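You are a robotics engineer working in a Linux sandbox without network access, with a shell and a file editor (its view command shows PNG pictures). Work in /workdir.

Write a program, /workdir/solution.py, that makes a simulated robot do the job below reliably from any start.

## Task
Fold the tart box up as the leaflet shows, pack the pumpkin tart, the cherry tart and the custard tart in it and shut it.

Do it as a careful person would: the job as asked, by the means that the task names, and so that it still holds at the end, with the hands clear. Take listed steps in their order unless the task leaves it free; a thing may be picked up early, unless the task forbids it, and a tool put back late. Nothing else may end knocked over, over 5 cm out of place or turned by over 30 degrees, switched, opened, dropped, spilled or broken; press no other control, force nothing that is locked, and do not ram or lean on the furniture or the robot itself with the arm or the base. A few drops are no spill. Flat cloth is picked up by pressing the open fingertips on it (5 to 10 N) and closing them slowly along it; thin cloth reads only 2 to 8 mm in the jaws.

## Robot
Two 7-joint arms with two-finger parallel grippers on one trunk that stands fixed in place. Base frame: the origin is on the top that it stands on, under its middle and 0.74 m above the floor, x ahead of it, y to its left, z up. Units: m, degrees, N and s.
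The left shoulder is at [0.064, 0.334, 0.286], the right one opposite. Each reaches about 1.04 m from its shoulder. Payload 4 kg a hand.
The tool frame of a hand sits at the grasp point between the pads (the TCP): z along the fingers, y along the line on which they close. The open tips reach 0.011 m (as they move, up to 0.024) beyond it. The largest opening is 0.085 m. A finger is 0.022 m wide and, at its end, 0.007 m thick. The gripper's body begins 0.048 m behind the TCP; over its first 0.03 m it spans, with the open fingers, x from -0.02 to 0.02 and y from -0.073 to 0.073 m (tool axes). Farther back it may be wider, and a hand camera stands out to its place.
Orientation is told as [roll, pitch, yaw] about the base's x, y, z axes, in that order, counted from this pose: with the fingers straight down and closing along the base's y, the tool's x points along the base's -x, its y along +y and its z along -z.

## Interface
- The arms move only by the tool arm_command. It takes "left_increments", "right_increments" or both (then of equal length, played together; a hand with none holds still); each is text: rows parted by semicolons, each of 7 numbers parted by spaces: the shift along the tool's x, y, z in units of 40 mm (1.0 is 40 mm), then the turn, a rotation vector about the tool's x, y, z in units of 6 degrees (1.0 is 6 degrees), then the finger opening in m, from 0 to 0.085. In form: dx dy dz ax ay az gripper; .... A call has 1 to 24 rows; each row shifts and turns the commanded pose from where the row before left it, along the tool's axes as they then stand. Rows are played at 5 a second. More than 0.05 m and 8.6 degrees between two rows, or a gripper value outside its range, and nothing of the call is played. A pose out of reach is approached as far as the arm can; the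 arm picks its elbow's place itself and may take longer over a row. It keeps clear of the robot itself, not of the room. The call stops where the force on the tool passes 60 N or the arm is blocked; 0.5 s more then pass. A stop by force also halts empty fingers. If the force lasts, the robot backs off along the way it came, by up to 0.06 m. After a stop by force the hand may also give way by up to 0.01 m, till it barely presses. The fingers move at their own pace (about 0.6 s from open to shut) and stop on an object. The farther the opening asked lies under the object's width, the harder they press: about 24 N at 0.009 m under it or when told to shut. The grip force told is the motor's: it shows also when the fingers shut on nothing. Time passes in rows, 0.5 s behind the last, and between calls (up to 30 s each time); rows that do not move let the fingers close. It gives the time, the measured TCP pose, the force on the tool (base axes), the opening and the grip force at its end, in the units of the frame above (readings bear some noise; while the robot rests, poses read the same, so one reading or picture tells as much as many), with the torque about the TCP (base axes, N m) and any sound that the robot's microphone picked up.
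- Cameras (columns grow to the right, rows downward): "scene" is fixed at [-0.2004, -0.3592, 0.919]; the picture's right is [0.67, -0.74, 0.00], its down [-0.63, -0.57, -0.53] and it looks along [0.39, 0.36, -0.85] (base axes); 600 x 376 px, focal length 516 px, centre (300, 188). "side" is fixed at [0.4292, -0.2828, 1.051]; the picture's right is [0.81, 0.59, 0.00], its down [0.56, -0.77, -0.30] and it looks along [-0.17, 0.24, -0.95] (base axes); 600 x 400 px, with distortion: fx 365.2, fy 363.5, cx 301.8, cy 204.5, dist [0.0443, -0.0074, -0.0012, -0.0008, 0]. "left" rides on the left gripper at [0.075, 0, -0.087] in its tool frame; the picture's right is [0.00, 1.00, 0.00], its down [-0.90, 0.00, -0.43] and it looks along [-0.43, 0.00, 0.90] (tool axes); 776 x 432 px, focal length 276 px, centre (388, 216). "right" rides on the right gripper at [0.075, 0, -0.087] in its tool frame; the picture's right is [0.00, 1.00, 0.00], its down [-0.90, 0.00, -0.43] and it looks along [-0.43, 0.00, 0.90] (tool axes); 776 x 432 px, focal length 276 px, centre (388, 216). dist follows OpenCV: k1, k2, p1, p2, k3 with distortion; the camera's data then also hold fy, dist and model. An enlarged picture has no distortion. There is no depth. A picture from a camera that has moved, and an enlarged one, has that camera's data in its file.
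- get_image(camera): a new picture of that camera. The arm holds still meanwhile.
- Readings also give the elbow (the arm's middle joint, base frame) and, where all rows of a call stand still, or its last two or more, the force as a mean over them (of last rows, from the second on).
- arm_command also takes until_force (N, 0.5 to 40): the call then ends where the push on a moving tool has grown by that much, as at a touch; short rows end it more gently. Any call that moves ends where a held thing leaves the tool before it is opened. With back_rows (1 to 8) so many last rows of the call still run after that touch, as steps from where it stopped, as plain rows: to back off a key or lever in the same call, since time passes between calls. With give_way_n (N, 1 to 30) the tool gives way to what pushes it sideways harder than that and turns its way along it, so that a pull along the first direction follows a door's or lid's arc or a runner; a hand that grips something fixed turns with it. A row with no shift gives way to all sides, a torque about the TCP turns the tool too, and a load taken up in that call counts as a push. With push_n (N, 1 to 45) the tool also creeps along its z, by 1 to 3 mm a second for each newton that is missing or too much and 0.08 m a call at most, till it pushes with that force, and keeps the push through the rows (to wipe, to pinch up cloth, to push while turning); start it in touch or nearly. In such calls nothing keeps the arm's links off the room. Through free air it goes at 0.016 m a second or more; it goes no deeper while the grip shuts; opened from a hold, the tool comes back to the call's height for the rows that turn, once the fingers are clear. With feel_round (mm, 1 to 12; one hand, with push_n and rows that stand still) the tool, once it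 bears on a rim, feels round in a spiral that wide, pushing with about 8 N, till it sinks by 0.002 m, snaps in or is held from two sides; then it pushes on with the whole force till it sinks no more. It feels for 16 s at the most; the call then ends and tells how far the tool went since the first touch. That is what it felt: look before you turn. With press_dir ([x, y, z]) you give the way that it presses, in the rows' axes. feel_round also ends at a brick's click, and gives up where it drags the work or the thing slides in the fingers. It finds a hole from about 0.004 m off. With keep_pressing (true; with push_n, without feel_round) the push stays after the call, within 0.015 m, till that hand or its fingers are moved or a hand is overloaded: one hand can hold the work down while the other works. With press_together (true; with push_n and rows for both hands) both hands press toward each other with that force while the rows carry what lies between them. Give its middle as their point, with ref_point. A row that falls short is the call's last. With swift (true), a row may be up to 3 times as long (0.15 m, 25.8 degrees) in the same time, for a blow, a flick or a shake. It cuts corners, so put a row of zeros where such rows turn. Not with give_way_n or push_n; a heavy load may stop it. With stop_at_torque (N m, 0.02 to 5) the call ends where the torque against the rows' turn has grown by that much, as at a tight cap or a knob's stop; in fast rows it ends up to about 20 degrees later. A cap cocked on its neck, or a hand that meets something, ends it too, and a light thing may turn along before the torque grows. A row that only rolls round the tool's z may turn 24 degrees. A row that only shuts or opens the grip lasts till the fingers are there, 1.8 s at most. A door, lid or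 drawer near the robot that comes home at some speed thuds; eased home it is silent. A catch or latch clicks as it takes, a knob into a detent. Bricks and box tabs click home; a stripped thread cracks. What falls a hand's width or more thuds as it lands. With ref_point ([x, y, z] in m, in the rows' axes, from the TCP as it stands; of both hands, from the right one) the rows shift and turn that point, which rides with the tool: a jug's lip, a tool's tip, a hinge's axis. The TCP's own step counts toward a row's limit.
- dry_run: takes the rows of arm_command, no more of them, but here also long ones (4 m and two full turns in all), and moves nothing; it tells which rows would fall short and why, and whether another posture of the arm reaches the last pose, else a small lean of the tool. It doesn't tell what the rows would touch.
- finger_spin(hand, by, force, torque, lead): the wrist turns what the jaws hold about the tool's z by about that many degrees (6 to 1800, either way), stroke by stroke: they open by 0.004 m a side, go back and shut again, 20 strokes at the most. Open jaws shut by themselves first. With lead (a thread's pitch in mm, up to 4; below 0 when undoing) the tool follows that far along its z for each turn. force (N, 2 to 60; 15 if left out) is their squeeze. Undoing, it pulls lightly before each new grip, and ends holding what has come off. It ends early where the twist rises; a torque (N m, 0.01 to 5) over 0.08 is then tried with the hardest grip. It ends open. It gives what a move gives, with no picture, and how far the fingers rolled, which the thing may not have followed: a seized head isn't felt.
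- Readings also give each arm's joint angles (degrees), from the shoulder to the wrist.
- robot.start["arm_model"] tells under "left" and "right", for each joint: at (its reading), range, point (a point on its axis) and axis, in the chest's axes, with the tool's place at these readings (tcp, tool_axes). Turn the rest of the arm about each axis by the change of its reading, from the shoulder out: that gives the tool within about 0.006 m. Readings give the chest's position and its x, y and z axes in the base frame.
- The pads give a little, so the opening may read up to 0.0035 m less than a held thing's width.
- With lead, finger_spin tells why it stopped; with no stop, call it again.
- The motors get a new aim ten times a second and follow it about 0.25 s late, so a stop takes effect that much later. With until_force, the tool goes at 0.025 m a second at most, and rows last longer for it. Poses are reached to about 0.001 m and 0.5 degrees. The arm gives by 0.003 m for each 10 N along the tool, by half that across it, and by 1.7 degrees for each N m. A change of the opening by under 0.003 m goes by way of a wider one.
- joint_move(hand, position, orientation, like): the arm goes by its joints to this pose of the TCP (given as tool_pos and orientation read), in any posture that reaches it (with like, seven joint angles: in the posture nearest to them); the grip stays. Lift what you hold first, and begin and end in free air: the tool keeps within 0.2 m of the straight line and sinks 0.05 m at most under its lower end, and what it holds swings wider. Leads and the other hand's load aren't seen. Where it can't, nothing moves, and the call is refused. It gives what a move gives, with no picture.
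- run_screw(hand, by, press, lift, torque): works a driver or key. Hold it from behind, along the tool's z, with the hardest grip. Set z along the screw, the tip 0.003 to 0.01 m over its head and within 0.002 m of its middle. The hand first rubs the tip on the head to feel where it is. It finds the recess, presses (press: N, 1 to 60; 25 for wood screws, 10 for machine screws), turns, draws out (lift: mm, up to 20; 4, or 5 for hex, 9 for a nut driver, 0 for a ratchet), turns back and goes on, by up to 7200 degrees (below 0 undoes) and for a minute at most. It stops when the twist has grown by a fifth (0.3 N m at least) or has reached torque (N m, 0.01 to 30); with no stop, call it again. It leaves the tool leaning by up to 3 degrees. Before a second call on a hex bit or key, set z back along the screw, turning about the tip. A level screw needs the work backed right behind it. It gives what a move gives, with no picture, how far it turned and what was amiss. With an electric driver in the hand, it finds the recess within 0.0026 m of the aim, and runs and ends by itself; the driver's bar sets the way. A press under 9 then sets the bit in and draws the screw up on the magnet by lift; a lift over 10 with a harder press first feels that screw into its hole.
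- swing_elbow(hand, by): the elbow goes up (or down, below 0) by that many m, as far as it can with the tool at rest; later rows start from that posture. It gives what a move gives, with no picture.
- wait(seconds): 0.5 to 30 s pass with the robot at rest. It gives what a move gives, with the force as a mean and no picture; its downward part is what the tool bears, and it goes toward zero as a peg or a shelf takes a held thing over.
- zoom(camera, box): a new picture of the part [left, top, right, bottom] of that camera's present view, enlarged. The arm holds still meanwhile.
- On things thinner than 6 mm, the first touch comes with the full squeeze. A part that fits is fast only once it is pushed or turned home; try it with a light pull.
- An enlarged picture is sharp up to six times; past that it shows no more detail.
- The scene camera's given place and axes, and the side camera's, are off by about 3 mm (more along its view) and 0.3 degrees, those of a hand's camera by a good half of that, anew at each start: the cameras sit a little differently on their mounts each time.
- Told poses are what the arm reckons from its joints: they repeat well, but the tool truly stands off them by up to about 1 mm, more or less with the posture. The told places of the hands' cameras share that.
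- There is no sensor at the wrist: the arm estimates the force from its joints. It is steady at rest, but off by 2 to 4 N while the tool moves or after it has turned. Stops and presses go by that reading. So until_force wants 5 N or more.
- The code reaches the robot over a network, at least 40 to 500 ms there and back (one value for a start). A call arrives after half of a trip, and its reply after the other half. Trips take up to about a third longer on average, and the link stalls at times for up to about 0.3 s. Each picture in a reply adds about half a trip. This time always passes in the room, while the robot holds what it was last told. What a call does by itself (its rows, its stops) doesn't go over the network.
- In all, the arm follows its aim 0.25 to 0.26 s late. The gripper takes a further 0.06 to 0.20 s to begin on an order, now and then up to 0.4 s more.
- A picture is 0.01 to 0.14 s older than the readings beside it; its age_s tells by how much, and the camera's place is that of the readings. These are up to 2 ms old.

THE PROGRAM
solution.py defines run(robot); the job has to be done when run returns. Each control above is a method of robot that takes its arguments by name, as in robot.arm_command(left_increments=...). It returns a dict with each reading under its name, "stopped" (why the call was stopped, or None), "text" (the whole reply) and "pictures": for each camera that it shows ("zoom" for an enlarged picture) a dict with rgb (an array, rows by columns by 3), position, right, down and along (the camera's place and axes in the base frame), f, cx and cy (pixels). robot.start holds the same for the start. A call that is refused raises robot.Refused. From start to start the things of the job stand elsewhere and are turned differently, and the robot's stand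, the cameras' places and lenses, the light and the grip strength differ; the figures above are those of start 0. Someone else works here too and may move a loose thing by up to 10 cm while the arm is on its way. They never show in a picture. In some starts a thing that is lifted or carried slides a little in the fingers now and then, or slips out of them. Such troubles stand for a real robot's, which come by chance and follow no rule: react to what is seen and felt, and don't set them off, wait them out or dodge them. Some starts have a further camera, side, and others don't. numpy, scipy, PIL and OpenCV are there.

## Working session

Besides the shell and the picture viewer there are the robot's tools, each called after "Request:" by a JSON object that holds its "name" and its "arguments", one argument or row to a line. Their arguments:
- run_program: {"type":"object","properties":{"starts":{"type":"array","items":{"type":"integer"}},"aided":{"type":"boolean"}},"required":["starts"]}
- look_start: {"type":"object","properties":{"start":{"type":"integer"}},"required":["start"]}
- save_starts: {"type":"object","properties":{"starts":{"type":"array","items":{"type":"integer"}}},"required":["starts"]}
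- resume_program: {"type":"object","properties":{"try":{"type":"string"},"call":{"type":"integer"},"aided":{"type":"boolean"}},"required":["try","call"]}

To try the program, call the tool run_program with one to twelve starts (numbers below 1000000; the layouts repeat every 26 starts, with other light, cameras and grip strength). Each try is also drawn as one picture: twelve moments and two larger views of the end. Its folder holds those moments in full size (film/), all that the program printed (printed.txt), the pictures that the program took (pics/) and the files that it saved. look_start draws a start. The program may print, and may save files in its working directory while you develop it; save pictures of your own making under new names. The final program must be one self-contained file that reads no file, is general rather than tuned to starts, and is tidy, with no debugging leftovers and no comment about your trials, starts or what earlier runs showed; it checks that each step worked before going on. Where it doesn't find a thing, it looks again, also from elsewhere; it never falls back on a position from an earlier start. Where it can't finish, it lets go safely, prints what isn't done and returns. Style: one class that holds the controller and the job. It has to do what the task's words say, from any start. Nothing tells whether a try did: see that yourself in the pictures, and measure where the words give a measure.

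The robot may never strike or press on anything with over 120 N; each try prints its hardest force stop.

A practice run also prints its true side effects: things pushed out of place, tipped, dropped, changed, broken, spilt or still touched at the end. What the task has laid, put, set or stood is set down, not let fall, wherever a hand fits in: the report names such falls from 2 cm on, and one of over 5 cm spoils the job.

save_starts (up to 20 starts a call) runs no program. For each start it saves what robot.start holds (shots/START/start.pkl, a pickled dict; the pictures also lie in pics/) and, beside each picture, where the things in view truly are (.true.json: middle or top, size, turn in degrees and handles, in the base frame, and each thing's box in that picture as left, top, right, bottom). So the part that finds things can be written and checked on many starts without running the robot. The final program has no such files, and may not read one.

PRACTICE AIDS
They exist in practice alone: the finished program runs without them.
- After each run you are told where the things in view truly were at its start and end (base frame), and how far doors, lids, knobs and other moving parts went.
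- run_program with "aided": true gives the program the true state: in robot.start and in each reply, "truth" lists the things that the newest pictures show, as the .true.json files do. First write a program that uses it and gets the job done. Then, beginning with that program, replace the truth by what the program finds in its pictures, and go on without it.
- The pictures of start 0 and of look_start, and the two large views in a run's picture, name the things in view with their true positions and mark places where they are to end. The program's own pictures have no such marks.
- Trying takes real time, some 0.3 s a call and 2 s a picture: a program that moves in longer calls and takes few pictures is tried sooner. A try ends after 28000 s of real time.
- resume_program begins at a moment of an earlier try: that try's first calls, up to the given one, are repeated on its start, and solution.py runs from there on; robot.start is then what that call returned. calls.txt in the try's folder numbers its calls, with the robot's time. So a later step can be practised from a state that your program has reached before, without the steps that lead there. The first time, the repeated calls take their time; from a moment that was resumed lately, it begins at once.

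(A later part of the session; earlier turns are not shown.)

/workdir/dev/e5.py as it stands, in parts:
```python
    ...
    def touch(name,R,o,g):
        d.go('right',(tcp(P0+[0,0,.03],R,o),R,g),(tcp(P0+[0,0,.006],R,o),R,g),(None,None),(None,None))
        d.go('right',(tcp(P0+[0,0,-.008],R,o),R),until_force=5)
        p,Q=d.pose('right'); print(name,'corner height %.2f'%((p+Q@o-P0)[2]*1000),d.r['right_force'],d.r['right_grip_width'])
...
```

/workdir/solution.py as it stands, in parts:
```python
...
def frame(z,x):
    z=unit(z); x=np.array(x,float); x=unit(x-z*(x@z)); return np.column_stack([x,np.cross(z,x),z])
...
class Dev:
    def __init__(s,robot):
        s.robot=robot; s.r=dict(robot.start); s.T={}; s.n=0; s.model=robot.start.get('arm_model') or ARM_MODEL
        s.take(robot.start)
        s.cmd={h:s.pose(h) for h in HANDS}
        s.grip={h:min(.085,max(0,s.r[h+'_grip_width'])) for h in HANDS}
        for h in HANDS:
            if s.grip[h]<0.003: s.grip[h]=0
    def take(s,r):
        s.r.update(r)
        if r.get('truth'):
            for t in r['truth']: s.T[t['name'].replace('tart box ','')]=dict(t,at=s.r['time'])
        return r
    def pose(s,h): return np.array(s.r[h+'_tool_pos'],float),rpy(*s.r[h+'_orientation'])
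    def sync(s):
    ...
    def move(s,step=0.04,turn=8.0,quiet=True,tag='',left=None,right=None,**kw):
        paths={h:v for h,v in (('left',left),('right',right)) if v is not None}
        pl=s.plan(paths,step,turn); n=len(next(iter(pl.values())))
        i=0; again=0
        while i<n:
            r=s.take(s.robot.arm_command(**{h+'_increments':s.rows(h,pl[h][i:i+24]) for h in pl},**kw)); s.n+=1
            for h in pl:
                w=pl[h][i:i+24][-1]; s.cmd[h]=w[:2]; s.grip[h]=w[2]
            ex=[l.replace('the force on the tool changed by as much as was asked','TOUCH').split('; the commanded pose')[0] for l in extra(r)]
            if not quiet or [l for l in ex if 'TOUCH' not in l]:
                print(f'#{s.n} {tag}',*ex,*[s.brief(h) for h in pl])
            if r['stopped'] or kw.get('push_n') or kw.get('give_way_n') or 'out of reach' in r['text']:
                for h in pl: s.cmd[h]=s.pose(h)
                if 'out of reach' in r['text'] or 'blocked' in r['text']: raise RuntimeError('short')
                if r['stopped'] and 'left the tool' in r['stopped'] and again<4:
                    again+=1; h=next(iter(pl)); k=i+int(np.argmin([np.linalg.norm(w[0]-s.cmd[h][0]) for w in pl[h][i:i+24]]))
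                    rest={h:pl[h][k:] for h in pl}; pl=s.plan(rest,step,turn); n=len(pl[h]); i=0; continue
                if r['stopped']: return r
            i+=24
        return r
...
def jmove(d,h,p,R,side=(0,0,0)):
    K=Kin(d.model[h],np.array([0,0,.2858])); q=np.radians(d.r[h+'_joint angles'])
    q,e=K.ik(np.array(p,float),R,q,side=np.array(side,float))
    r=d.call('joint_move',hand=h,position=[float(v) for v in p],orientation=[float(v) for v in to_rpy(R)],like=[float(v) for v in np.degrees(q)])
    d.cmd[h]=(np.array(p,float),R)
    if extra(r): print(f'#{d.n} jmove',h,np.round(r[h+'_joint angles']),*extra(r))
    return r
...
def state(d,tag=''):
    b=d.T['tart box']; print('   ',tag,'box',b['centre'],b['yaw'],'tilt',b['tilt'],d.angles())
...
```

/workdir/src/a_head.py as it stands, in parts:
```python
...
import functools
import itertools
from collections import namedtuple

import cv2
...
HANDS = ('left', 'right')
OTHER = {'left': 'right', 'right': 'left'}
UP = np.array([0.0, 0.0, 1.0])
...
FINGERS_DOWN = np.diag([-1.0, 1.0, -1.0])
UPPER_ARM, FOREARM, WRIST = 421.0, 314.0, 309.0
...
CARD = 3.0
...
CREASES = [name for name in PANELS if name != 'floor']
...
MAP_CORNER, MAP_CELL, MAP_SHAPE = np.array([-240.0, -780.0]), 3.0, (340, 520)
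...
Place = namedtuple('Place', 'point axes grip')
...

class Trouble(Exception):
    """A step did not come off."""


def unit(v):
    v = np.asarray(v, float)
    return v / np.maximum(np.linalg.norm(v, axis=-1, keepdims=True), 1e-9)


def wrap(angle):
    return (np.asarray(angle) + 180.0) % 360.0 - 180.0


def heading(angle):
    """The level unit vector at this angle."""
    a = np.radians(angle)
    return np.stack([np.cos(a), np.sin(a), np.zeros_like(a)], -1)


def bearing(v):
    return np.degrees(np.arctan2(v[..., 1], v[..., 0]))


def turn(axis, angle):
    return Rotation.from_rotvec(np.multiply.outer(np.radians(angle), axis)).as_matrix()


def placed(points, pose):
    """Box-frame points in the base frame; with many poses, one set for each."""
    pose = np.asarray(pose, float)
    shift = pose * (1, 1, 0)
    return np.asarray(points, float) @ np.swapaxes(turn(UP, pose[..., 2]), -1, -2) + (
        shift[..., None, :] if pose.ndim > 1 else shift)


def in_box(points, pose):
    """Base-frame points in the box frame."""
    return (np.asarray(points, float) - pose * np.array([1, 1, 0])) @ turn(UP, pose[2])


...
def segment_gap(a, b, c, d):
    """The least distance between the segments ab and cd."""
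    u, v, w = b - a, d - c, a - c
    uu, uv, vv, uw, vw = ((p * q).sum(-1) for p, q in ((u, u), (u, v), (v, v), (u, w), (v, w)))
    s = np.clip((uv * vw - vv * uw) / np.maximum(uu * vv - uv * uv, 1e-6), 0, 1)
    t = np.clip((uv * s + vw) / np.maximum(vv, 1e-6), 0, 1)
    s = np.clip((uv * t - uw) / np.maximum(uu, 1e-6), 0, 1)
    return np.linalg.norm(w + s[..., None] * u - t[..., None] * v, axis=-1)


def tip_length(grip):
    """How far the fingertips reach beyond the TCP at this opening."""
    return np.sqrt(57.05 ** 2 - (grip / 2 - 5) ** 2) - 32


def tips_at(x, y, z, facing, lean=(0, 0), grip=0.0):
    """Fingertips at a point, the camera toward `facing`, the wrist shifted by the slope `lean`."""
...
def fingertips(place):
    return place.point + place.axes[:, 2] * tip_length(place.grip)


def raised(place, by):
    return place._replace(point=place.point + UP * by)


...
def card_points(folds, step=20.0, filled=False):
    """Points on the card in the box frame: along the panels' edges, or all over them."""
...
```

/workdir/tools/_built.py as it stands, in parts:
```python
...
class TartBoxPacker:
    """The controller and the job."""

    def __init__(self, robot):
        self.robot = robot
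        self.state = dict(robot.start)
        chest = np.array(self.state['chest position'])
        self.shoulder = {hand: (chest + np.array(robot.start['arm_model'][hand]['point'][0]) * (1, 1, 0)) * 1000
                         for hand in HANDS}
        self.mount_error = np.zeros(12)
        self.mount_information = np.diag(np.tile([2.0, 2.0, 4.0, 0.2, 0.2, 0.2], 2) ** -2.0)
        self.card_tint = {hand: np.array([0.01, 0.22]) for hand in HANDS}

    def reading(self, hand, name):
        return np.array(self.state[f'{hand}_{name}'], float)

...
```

```bash
cd /workdir
python3 - <<'E'
p='/workdir/src/a_head.py'; s=open(p).read()
s=s.replace("import itertools\n","import itertools\nimport re\n")
s=s.replace('''

class Trouble(Exception):''','''# One way to do a step: the working hand's key places in the box frame (the first is its hover), the choices
# of key places for the other hand, what the step's method needs to know, and the hands that can work this way.
Way = namedtuple('Way', 'keys helps detail hands', defaults=((), None, HANDS))
# A step of the job: the folds that it leaves, its ways, the force that holds the card down, and its method.
Step = namedtuple('Step', 'name folds ways force method')


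class Trouble(Exception):''')
s=s.replace('''def placed(points, pose):
    """Box-frame points in the base frame; with many poses, one set for each."""
    pose = np.asarray(pose, float)
    shift = pose * (1, 1, 0)
    return np.asarray(points, float) @ np.swapaxes(turn(UP, pose[..., 2]), -1, -2) + (
        shift[..., None, :] if pose.ndim > 1 else shift)
''','''def dot(a, b):
    return np.einsum('...i,...i', a, b)


def yawed(angle):
    ahead = heading(angle)
    return np.stack([ahead, heading(np.add(angle, 90)), np.broadcast_to(UP, ahead.shape)], -1)


def placed(points, pose):
    """Box-frame points in the base frame; with many poses, one set for each."""
    pose = np.asarray(pose, float)
    shift = pose * (1, 1, 0)
    return np.asarray(points, float) @ yawed(pose[..., 2]).swapaxes(-1, -2) + (
        shift[..., None, :] if pose.ndim > 1 else shift)


def in_base(place, pose):
    """A hand's box-frame place in the base frame; with many poses, one for each."""
    spin = yawed(pose[..., 2])
    return Place(spin @ place.point + pose * (1, 1, 0), spin @ place.axes, place.grip)


def stacked(places):
    return Place(np.array([one.point for one in places]), np.array([one.axes for one in places]),
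                 max(one.grip for one in places))
''')
s=s.replace("@ turn(UP, pose[2])\n","@ yawed(pose[2])\n")
s=s.replace("uu, uv, vv, uw, vw = ((p * q).sum(-1) for p, q in ((u, u), (u, v), (v, v), (u, w), (v, w)))","uu, uv, vv, uw, vw = dot(u, u), dot(u, v), dot(v, v), dot(u, w), dot(v, w)")
s=s.rstrip('\n')+'''


def hand_balls(place):
    """The gripper and the wrist as balls: their middles for each of the places, and their radii."""
    half, tip = place.grip / 2, tip_length(place.grip)
    pairs = [(0, half + 2, tip - 12, 13), (0, half + 4, tip - 34, 19), (0, half * 0.6 + 20, -42, 24),
             (0, half / 3 + 40, -66, 26), (54, 26, -150, 29)]
    balls = np.array([(x, s * y, z, radius) for x, y, z, radius in pairs for s in (1, -1)] + [
        (-36, 0, -100, 25), (50, 0, -101, 22), (79, 0, -101, 23), (0, 0, -100, 43),
        *[(0, 0, z, 46) for z in np.linspace(-150, -WRIST, 4)]])
    return place.point[..., None, :] + balls[:, :3] @ place.axes.swapaxes(-1, -2), balls[:, 3]


def hands_apart(one, two):
    """The gap between two hands."""
    (a, a_radius), (b, b_radius) = hand_balls(one), hand_balls(two)
    gaps = np.linalg.norm(a[..., :, None, :] - b[..., None, :, :], axis=-1) - a_radius[:, None] - b_radius
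    return gaps.min((-1, -2))


def signed_distance(free, cell):
    """For each cell the distance to the nearest cell that is not free; below 0 within those."""
    return (np.where(free, ndimage.distance_transform_edt(free) - 0.5,
                     0.5 - ndimage.distance_transform_edt(~free)) * cell).astype(np.float32)


'''
open(p,'w').write(s)
E
cat > src/b_ctl.py <<'E'
class TartBoxPacker:
    """The controller and the job."""

    def __init__(self, robot):
        self.robot = robot
        self.state = dict(robot.start)
        chest = np.array(self.state['chest position'])
        self.shoulder = {hand: (chest + np.array(robot.start['arm_model'][hand]['point'][0]) * (1, 1, 0)) * 1000
                         for hand in HANDS}
        self.aim = {hand: self.measured(hand) for hand in HANDS}
        self.heard = ''
        self.mount_error = np.zeros(12)
        self.mount_information = np.diag(np.tile([2.0, 2.0, 4.0, 0.2, 0.2, 0.2], 2) ** -2.0)
        self.card_tint = {hand: np.array([0.01, 0.22]) for hand in HANDS}
        self.pose = self.board = self.free = self.table = self.room = None
        self.folds = dict.fromkeys(CREASES, 0.0)
        self.tarts, self.stations = {}, {}

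    # ================================================================ moving

    def call(self, name, **arguments):
        reply = getattr(self.robot, name)(**arguments)
        self.state.update(reply)
        self.heard += ' '.join(re.findall(r'heard:.*', reply['text']))
        return reply

    def reading(self, hand, name):
        return np.array(self.state[f'{hand}_{name}'], float)

    def measured(self, hand):
        axes = Rotation.from_euler('xyz', self.reading(hand, 'orientation'), degrees=True).as_matrix() @ FINGERS_DOWN
        return Place(self.reading(hand, 'tool_pos') * 1000, axes,
                     float(np.clip(self.reading(hand, 'grip_width') * 1000, 0, 85)))

    def resync(self, *hands):
        """Takes the measured pose for the commanded one, as it is in free air and after a stop."""
        for hand in hands:
            self.aim[hand] = self.measured(hand)._replace(grip=self.aim[hand].grip)

    def cut_into_rows(self, paths, step):
        """The places after each row, for paths of equal length that are played together."""
        rows, last = {hand: [] for hand in paths}, dict(self.aim)
        for goals in zip(*paths.values()):
            goals = dict(zip(paths, goals))
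            shift = {hand: goals[hand].point - last[hand].point for hand in paths}
            spin = {hand: Rotation.from_matrix(last[hand].axes.T @ goals[hand].axes).as_rotvec() for hand in paths}
            count = 1 + int(max(max(np.linalg.norm(shift[hand]) / step, np.degrees(np.linalg.norm(spin[hand])) / 8.5)
                                for hand in paths))
            for hand, share in itertools.product(paths, np.arange(1, count + 1) / count):
                rows[hand].append(Place(last[hand].point + share * shift[hand],
                                        last[hand].axes @ Rotation.from_rotvec(share * spin[hand]).as_matrix(),
                                        goals[hand].grip))
            last = goals
        return rows

    def increments(self, hand, places):
        text = []
        for before, after in zip([self.aim[hand]] + places, places):
            numbers = [*(after.point - before.point) @ before.axes / 40,
                       *Rotation.from_matrix(before.axes.T @ after.axes).as_rotvec(degrees=True) / 6, after.grip / 1000]
            text.append(' '.join(f'{number:.5f}' for number in numbers))
        return ';'.join(text)

    def move(self, paths, step=40.0, **options):
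        """Plays a base-frame path for each given hand; tells whether a touch ended it."""
        rows, restarts = self.cut_into_rows(paths, step), 0
        while any(rows.values()):
            reply = self.call('arm_command', **options,
                              **{f'{hand}_increments': self.increments(hand, rows[hand][:24]) for hand in rows})
            stop, short = reply['stopped'] or '', 'out of reach' in reply['text']
            last_row = re.search(r'stopped in row (\d+)', reply['text'])
            played = int(last_row.group(1)) if last_row else 24
            self.aim.update({hand: rows[hand][:played][-1] for hand in rows})
            if stop or short or 'push_n' in options:
                self.resync(*rows)
            if 'as much as was asked' in stop:
                return True
            if 'left the tool' in stop and restarts < 6:
                rows = self.cut_into_rows({hand: rows[hand][played - 1:] for hand in rows}, step)
                restarts += 1
            elif stop or short:
                raise Trouble(stop or 'a place was out of reach')
            else:
                rows = {hand: rows[hand][24:] for hand in rows}
        return False

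    def play(self, hand, places, step=40.0, **options):
        """Plays one hand's path, given in the box frame."""
        return self.move({hand: [in_base(place, self.pose) for place in places]}, step, **options)

    def pause(self, seconds):
        self.call('wait', seconds=seconds)

    def set_grip(self, hand, grip):
        """Opens or shuts the fingers in place, and gives their opening."""
        self.move({hand: [self.aim[hand]._replace(grip=grip)] * 3})
        return self.measured(hand).grip

    def feel_down(self, hand, depth, force):
        """Lowers a hand till it touches; gives the height of its fingertips, or None without a touch."""
        if self.move({hand: [raised(self.aim[hand], -depth)]}, until_force=force):
            return fingertips(self.measured(hand))[2]
        return None

    def hold_down(self, hand, place, force):
        """Presses the shut fingers on the card at a box-frame place, and leaves them pressing."""
        self.play(hand, [raised(place, 8)], 20)
        height = self.feel_down(hand, 18, 9)
        if height is None or abs(height - CARD) > 4:
            raise Trouble('the holding finger did not land on the card')
        self.move({hand: [self.aim[hand]] * 3}, push_n=force, keep_pressing=True)

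    def lift_hands(self, *hands, height=75.0):
        """Lifts the fingertips straight up into free air."""
        rises = {hand: height - fingertips(self.aim[hand])[2] for hand in hands}
        paths = {hand: [raised(self.aim[hand], max(rise, 20))] for hand, rise in rises.items() if rise > 1}
        if paths:
            self.move(paths, 30)
        self.resync(*hands)

    def jump(self, hand, place):
        """Goes to a base-frame place by the joints, into the posture with the elbow up."""
        side = 1 if hand == 'left' else -1
        swing = bearing(place.point - self.shoulder[hand])
        like = [-side * swing, 0, 0, 95, 0, 80, -side * wrap(bearing(place.axes[:, 0]) - swing)]
        reply = self.call('joint_move', hand=hand, position=(place.point / 1000).tolist(), like=list(map(float, like)),
                          orientation=Rotation.from_matrix(place.axes @ FINGERS_DOWN).as_euler('xyz', True).tolist())
        self.resync(hand)
        if reply['stopped']:
            raise Trouble(reply['stopped'])

E
cat > src/c_plan.py <<'E'
    # ================================================================ room to move
    # Each slack is in mm or scaled to count alike: 0 is the limit, and 25 is ample.

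    def arm_line(self, hand, place):
        """The shoulder, the elbow and the wrist, with the elbow up."""
        shoulder, wrist = self.shoulder[hand], place.point - WRIST * place.axes[..., 2]
        length = np.linalg.norm(wrist - shoulder, axis=-1, keepdims=True)
        along = np.minimum((UPPER_ARM ** 2 + length ** 2 - FOREARM ** 2) / (2 * length), UPPER_ARM)
        out = (wrist - shoulder) / length
        return shoulder, shoulder + out * along + unit(UP - out * out[..., 2:]) * np.sqrt(
            UPPER_ARM ** 2 - along ** 2), wrist

    def joint_slack(self, hand, place):
        """The slack of the arm's joints, and the twist of its last one."""
        shoulder, elbow, wrist = self.arm_line(hand, place)
        down, forearm, side = place.axes[..., 2], unit(wrist - elbow), unit(np.cross(UP, wrist - shoulder))
        length = np.linalg.norm(wrist - shoulder, axis=-1)
        bend = np.degrees(np.arctan2(dot(np.cross(forearm, down), side), dot(forearm, down)))
        swerve = np.degrees(np.abs(np.arcsin(dot(down, side))))
        twist = np.degrees(np.arctan2(dot(forearm, place.axes[..., 1]), dot(forearm, place.axes[..., 0])))
        return np.min([length - 254, 718 - length, 3 * (bend - 4), 2 * (110 - bend), 3 * (2.5 * bend - swerve),
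                       1.5 * (168 - np.abs(twist))], 0), twist

    def room_at(self, points):
        cells = ((points - (*MAP_CORNER, 0)) / (2 * MAP_CELL) + 0.5).astype(int)
        return self.room.take(np.ravel_multi_index(np.moveaxis(cells, -1, 0), self.room.shape, mode='clip'))

    def table_at(self, points):
        cells = ((points[..., :2] - MAP_CORNER) / MAP_CELL + 0.5).astype(int)
        return self.table.take(np.ravel_multi_index(np.moveaxis(cells, -1, 0), MAP_SHAPE, mode='clip'))

    def hand_slack(self, hand, place):
        """The slack of the joints and of the hand in the room."""
        middles, radii = hand_balls(place)
        return np.minimum(self.joint_slack(hand, place)[0], (self.room_at(middles) - radii).min(-1) - 2)

    def arms_apart(self, hand, place, other):
        """The gap between the two arms, but for that between the hands."""
        links = []
        for side, where in ((hand, place), (OTHER[hand], other)):
            joints = [*self.arm_line(side, where), where.point - 100 * where.axes[..., 2]]
            links.append(list(zip(joints, joints[1:])))
        gaps = [segment_gap(*a, *b) for a, b in itertools.product(*links)]
        return functools.reduce(np.minimum, gaps[:-1]) - 105

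    def robot_apart(self, hand, place, other):
        return np.minimum(self.arms_apart(hand, place, other), hands_apart(place, other))

    def card_slack(self, folds, poses):
        """The slack of the card in the room, and of its footing on the table."""
        feet = [(x, y, 0) for x in (-60, 60) for y in (-55, 55 if folds['back'] > 20 else 110)]
        return np.minimum(1.5 * (self.room_at(placed(card_points(folds, 30), poses)).min(-1) - 5),
                          self.table_at(placed(feet, poses)).min(-1))

    # ================================================================ travelling

    def crossing(self, hand, start, goal, height, swing):
        """A path up to a height, across it (straight, or swinging round the shoulder) and down."""
        shoulder = self.shoulder[hand]
        ends = np.array([(*place.point[:2], max(place.point[2], height)) for place in (start, goal)])
        arm = bearing(self.arm_line(hand, stacked([start, goal]))[2] - shoulder)
        twist = wrap(bearing(stacked([start, goal]).axes[..., 0]) - arm)
        spin = wrap(arm[1] - arm[0]) + twist[1] - twist[0]
        tilt = Rotation.from_matrix(start.axes.T @ yawed(-spin) @ goal.axes).as_rotvec()
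        count = max(np.linalg.norm(ends[1] - ends[0]) / 32, np.hypot(spin, np.degrees(np.linalg.norm(tilt))) / 8.3)
        share = np.linspace(0, 1, int(count) + 2)
        across = ends[0] + np.outer(share, ends[1] - ends[0])
        if swing:
            radius, angle = np.linalg.norm((ends - shoulder)[:, :2], axis=1), bearing(ends - shoulder)
            across[:, :2] = (shoulder + np.interp(share, (0, 1), radius)[:, None] * heading(
                angle[0] + share * wrap(angle[1] - angle[0])))[:, :2]
        up, down = (np.linspace(place.point, end, int(np.ceil((end - place.point)[2] / 32)), endpoint=False)
                    for place, end in zip((start, goal), ends))
        share = np.r_[np.zeros(len(up)), share, np.ones(len(down))]
        axes = yawed(share * spin) @ start.axes @ Rotation.from_rotvec(np.outer(share, tilt)).as_matrix()
        return Place(np.vstack([up, across, down[::-1]]), axes, max(start.grip, goal.grip))

    def leg(self, hand, start, goal, other=None):
        """The best clear path of one hand past the room, the card and the other hand; None if there is none."""
        card, best = placed(card_points(self.folds, filled=True), self.pose), (np.inf, None)
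        for height, swing in itertools.product((0, 130, 190, 260, 370), (False, True)):
            path = self.crossing(hand, start, goal, height, swing)
            middles, radii = hand_balls(path)
            off_card = (np.linalg.norm(middles[:, :, None] - card, axis=-1).min(-1) - radii).min(-1) - 8
            slack = np.minimum(self.hand_slack(hand, path), off_card)
            if other is not None:
                slack = np.minimum(slack, self.robot_apart(hand, path, other))
            # A tight start or goal excuses the rows next to it.
            rows = np.arange(len(slack))
            least = (slack + np.maximum(np.maximum(4 - slack[0] - 1.5 * rows, 4 - slack[-1] - 1.5 * rows[::-1]),
                                        0)).min()
            cost = len(rows) + 40 * np.exp(-least / 6) if least > 0 else np.inf
            if cost < best[0]:
                best = (cost, [Place(point, axes, goal.grip) for point, axes in zip(path.point, path.axes)])
        return best[1]

    def rest_places(self, hand):
        """Places high up and near its own shoulder where a hand is out of the way and sees the table."""
        side = 1 if hand == 'left' else -1
        places = [tips_at(*(self.shoulder[hand] + radius * heading(side * angle))[:2], height, side * (angle + 115))
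                  for height in (240, 320)
                  for radius, angle in ((270, -20), (250, 5), (220, -45), (220, 35), (170, -20), (170, 70))]
        return [place for place in places if self.hand_slack(hand, place) > 5]

    def travel(self, goals):
        """Brings both hands to base-frame places: together if they can, else in turn."""
        paths = {hand: self.leg(hand, self.aim[hand], goals[hand]) for hand in HANDS}
        if all(paths.values()):
            rows = max(map(len, paths.values()))
            paths = {hand: path + path[-1:] * (rows - len(path)) for hand, path in paths.items()}
            gaps = self.robot_apart('left', stacked(paths['left']), stacked(paths['right']))
            if gaps.min() > min(12, gaps[0] - 1, gaps[-1] - 1):
                self.move(paths, 45)
                return self.resync(*HANDS)
        orders = [[(hand, goals[hand]), (OTHER[hand], goals[OTHER[hand]])] for hand in HANDS]
        orders += [[(order[1][0], rest)] + order for order in orders for rest in self.rest_places(order[1][0])[:3]]
        for order in orders:
            places, legs = dict(self.aim), []
            for hand, goal in order:
                legs.append({hand: self.leg(hand, places[hand], goal, places[OTHER[hand]])})
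                places[hand] = goal
            if all(None not in leg.values() for leg in legs):
                for leg in legs:
                    self.move(leg, 45)
                return self.resync(*HANDS)
        raise Trouble('the hands found no clear path')

    def travel_alone(self, hand, places):
        """Brings one hand to the first of its base-frame places, and the other out of the way of them all."""
        idle = OTHER[hand]
        rests = [self.aim[idle]] * int(fingertips(self.aim[idle])[2] > 230) + self.rest_places(idle)
        gaps = [min(self.robot_apart(hand, stacked(places), rest).min(), 40) for rest in rests]
        if not rests or max(gaps) < 0:
            raise Trouble('the idle hand found no place out of the way')
        self.travel({hand: places[0], idle: rests[np.argmax(gaps)]})

    # ================================================================ where the box has to lie

    def keys_slack(self, hand, keys, poses):
        """For each box pose, the least slack of a hand at its key places, which it must reach without unwinding."""
        slack, twist = np.full(len(poses), 25.0), None
        for key in keys:
            live = np.flatnonzero(slack > 0)
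            place = in_base(key, poses[live])
            slack[live] = np.minimum(slack[live], self.hand_slack(hand, place))
            if fingertips(key)[2] < 8:
                slack[live] = np.minimum(slack[live], self.table_at(place.point))
            before, twist = twist, np.zeros(len(poses))
            twist[live] = self.joint_slack(hand, place)[1]
            if before is not None:
                slack[np.abs(twist - before) > 180] = -1
        return slack

    def best_ways(self, step, folds, poses):
        """For each box pose, the best slack for a step and what gives it: the numbers of hand, way and help."""
        best, choice, known = np.zeros(len(poses)), np.zeros((len(poses), 3), int), {}
        card = np.minimum(self.card_slack(folds, poses), self.card_slack({**folds, **step.folds}, poses))
        for (h, hand), (w, way) in itertools.product(enumerate(HANDS), enumerate(step.ways)):
            if hand not in way.hands:
                continue
            own = np.minimum(card, self.keys_slack(hand, way.keys, poses))
            for k, keys in enumerate(way.helps or [None]):
                slack = own.copy()
                if keys:
                    if (hand, id(keys)) not in known:
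                        known[hand, id(keys)] = self.keys_slack(OTHER[hand], keys, poses)
                    gap = min(hands_apart(stacked(way.keys), key).min() for key in keys)
                    slack = np.minimum(np.minimum(own, known[hand, id(keys)]), 2 * gap + 6)
                    for key in way.keys:
                        live = np.flatnonzero(slack > best)
                        slack[live] = np.minimum(slack[live], self.arms_apart(
                            hand, in_base(key, poses[live]), in_base(keys[-1], poses[live])))
                choice[slack > best] = h, w, k
                best = np.maximum(best, slack)
        return best, choice

    @staticmethod
    def holds_to_move(folds):
        """Box-frame places by which the box can be moved: pressed on while it is flat, else pinched by a wall."""
        pinches = [tips_at(84 * s, -25, 12, facing, grip=30)
                   for s in (1, -1) if folds['side', s] > 60 for facing in (90, -90)]
        if folds['inner'] > 60:
            pinches += [tips_at(45 * s, -73, 12, facing, grip=30) for s in (1, -1) for facing in (0, 180)]
        return pinches or [tips_at(x, y, CARD, facing) for facing in (45, 135, 225, 315)
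                           for x, y in ((0, 0), (55, 0), (-55, 0), (0, -50), (0, 50), (0, 160), (0, 230))]

    def plan_moves(self, steps):
        """Chooses for each step a pose for the box, so that it has room and is moved little.

        Returns the moves that lead to the first of them: the hand, its hold and the box's poses on the way.
        """
        xs, ys = (np.arange(low + (at - low) % 18, high, 18) for at, low, high in zip(self.pose, (0, -420), (540, 420)))
        yaws = self.pose[2] + np.arange(36) * 10.0
        poses = np.stack(np.meshgrid(xs, ys, yaws, indexing='ij'), -1)
        stages = list(itertools.accumulate([self.folds] + [step.folds for step in steps], lambda a, b: {**a, **b}))
        tightest = min(0, self.card_slack(self.folds, self.pose) - 1)
        usable = np.max([self.card_slack(folds, poses.reshape(-1, 3)) for folds in (stages[0], stages[-1])], 0)
        usable = usable.reshape(poses.shape[:3]) > tightest
        poses, count = poses[usable], usable.sum()
        number = np.pad(np.where(usable, np.cumsum(usable).reshape(usable.shape) - 1, -1), ((1,), (1,), (0,)),
                        constant_values=-1)
        pairs = []
        for offset in list(itertools.product((-1, 0, 1), repeat=3))[:13]:
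            twin = np.roll(number, offset, (0, 1, 2))
            pairs.append(np.column_stack([number.ravel(), twin.ravel()])[((number >= 0) & (twin >= 0)).ravel()])
        one, two = np.vstack(pairs).T
        stride = np.linalg.norm(wrap(poses[one] - poses[two]) * (1, 1, 1.5), axis=1) / 400
        value, plans, known = np.zeros(count), [], {}
        for step, folds in reversed(list(zip(steps, stages))):
            slack = self.best_ways(step, folds, poses)[0]
            value += np.where(slack > 0, 8 * np.exp(-slack / 7), 1000 if step is not steps[0] else 1e6)
            # Layer 0 of the graph is the box at rest, each other layer the box in one hold; the last node is the goal.
            holds = list(itertools.product(HANDS, self.holds_to_move(folds)))
            card, nodes = self.card_slack(folds, poses), np.arange(count)
            edges = [(np.full(count, (len(holds) + 1) * count), nodes, value + 1)]
            for layer, (hand, hold) in enumerate(holds, 1):
                key = hand, hold.point.tobytes(), hold.axes.tobytes()
                if key not in known:
                    known[key] = self.keys_slack(hand, [hold], poses)
                fits = (known[key] > 3) & (card > (tightest if step is steps[0] else 0))
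                toll = 1 + 6 * np.exp(-np.minimum(known[key], card).clip(-20) / 7)
                go = fits[one] & fits[two] & ((poses[one, 2] == poses[two, 2]) | (hold.grip > 0))
                for a, b, cost in ((nodes[fits], nodes[fits] + layer * count, 0.7 + 0.3 * toll[fits]),
                                   (one[go] + layer * count, two[go] + layer * count,
                                    stride[go] * (toll[one[go]] + toll[two[go]]) / 2)):
                    edges += [(a, b, cost), (b, a, cost)]
            a, b, cost = map(np.concatenate, zip(*edges))
            goal = (len(holds) + 1) * count
            value, onward = csgraph.dijkstra(sparse.csr_matrix((cost, (a, b)), (goal + 1,) * 2), indices=goal,
                                             return_predecessors=True)
            value = value[:count] - 1
            plans.insert(0, (holds, onward, goal))
        node, moves = np.argmin(np.linalg.norm(poses - self.pose, axis=1)), []
        if value[node] >= 1e6:
            raise Trouble('there is no room to do it')
        for step, (holds, onward, goal) in zip(steps, plans):
            route = [node]
            while onward[route[-1]] != goal:
                route.append(onward[route[-1]])
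            node = route[-1]
            self.stations[step.name] = poses[node]
            moves.append([(*holds[layer - 1], poses[np.array(list(part)) % count])
                          for layer, part in itertools.groupby(route, lambda n: n // count) if layer])
        return moves[0]

E
```

```text
(no output)
```

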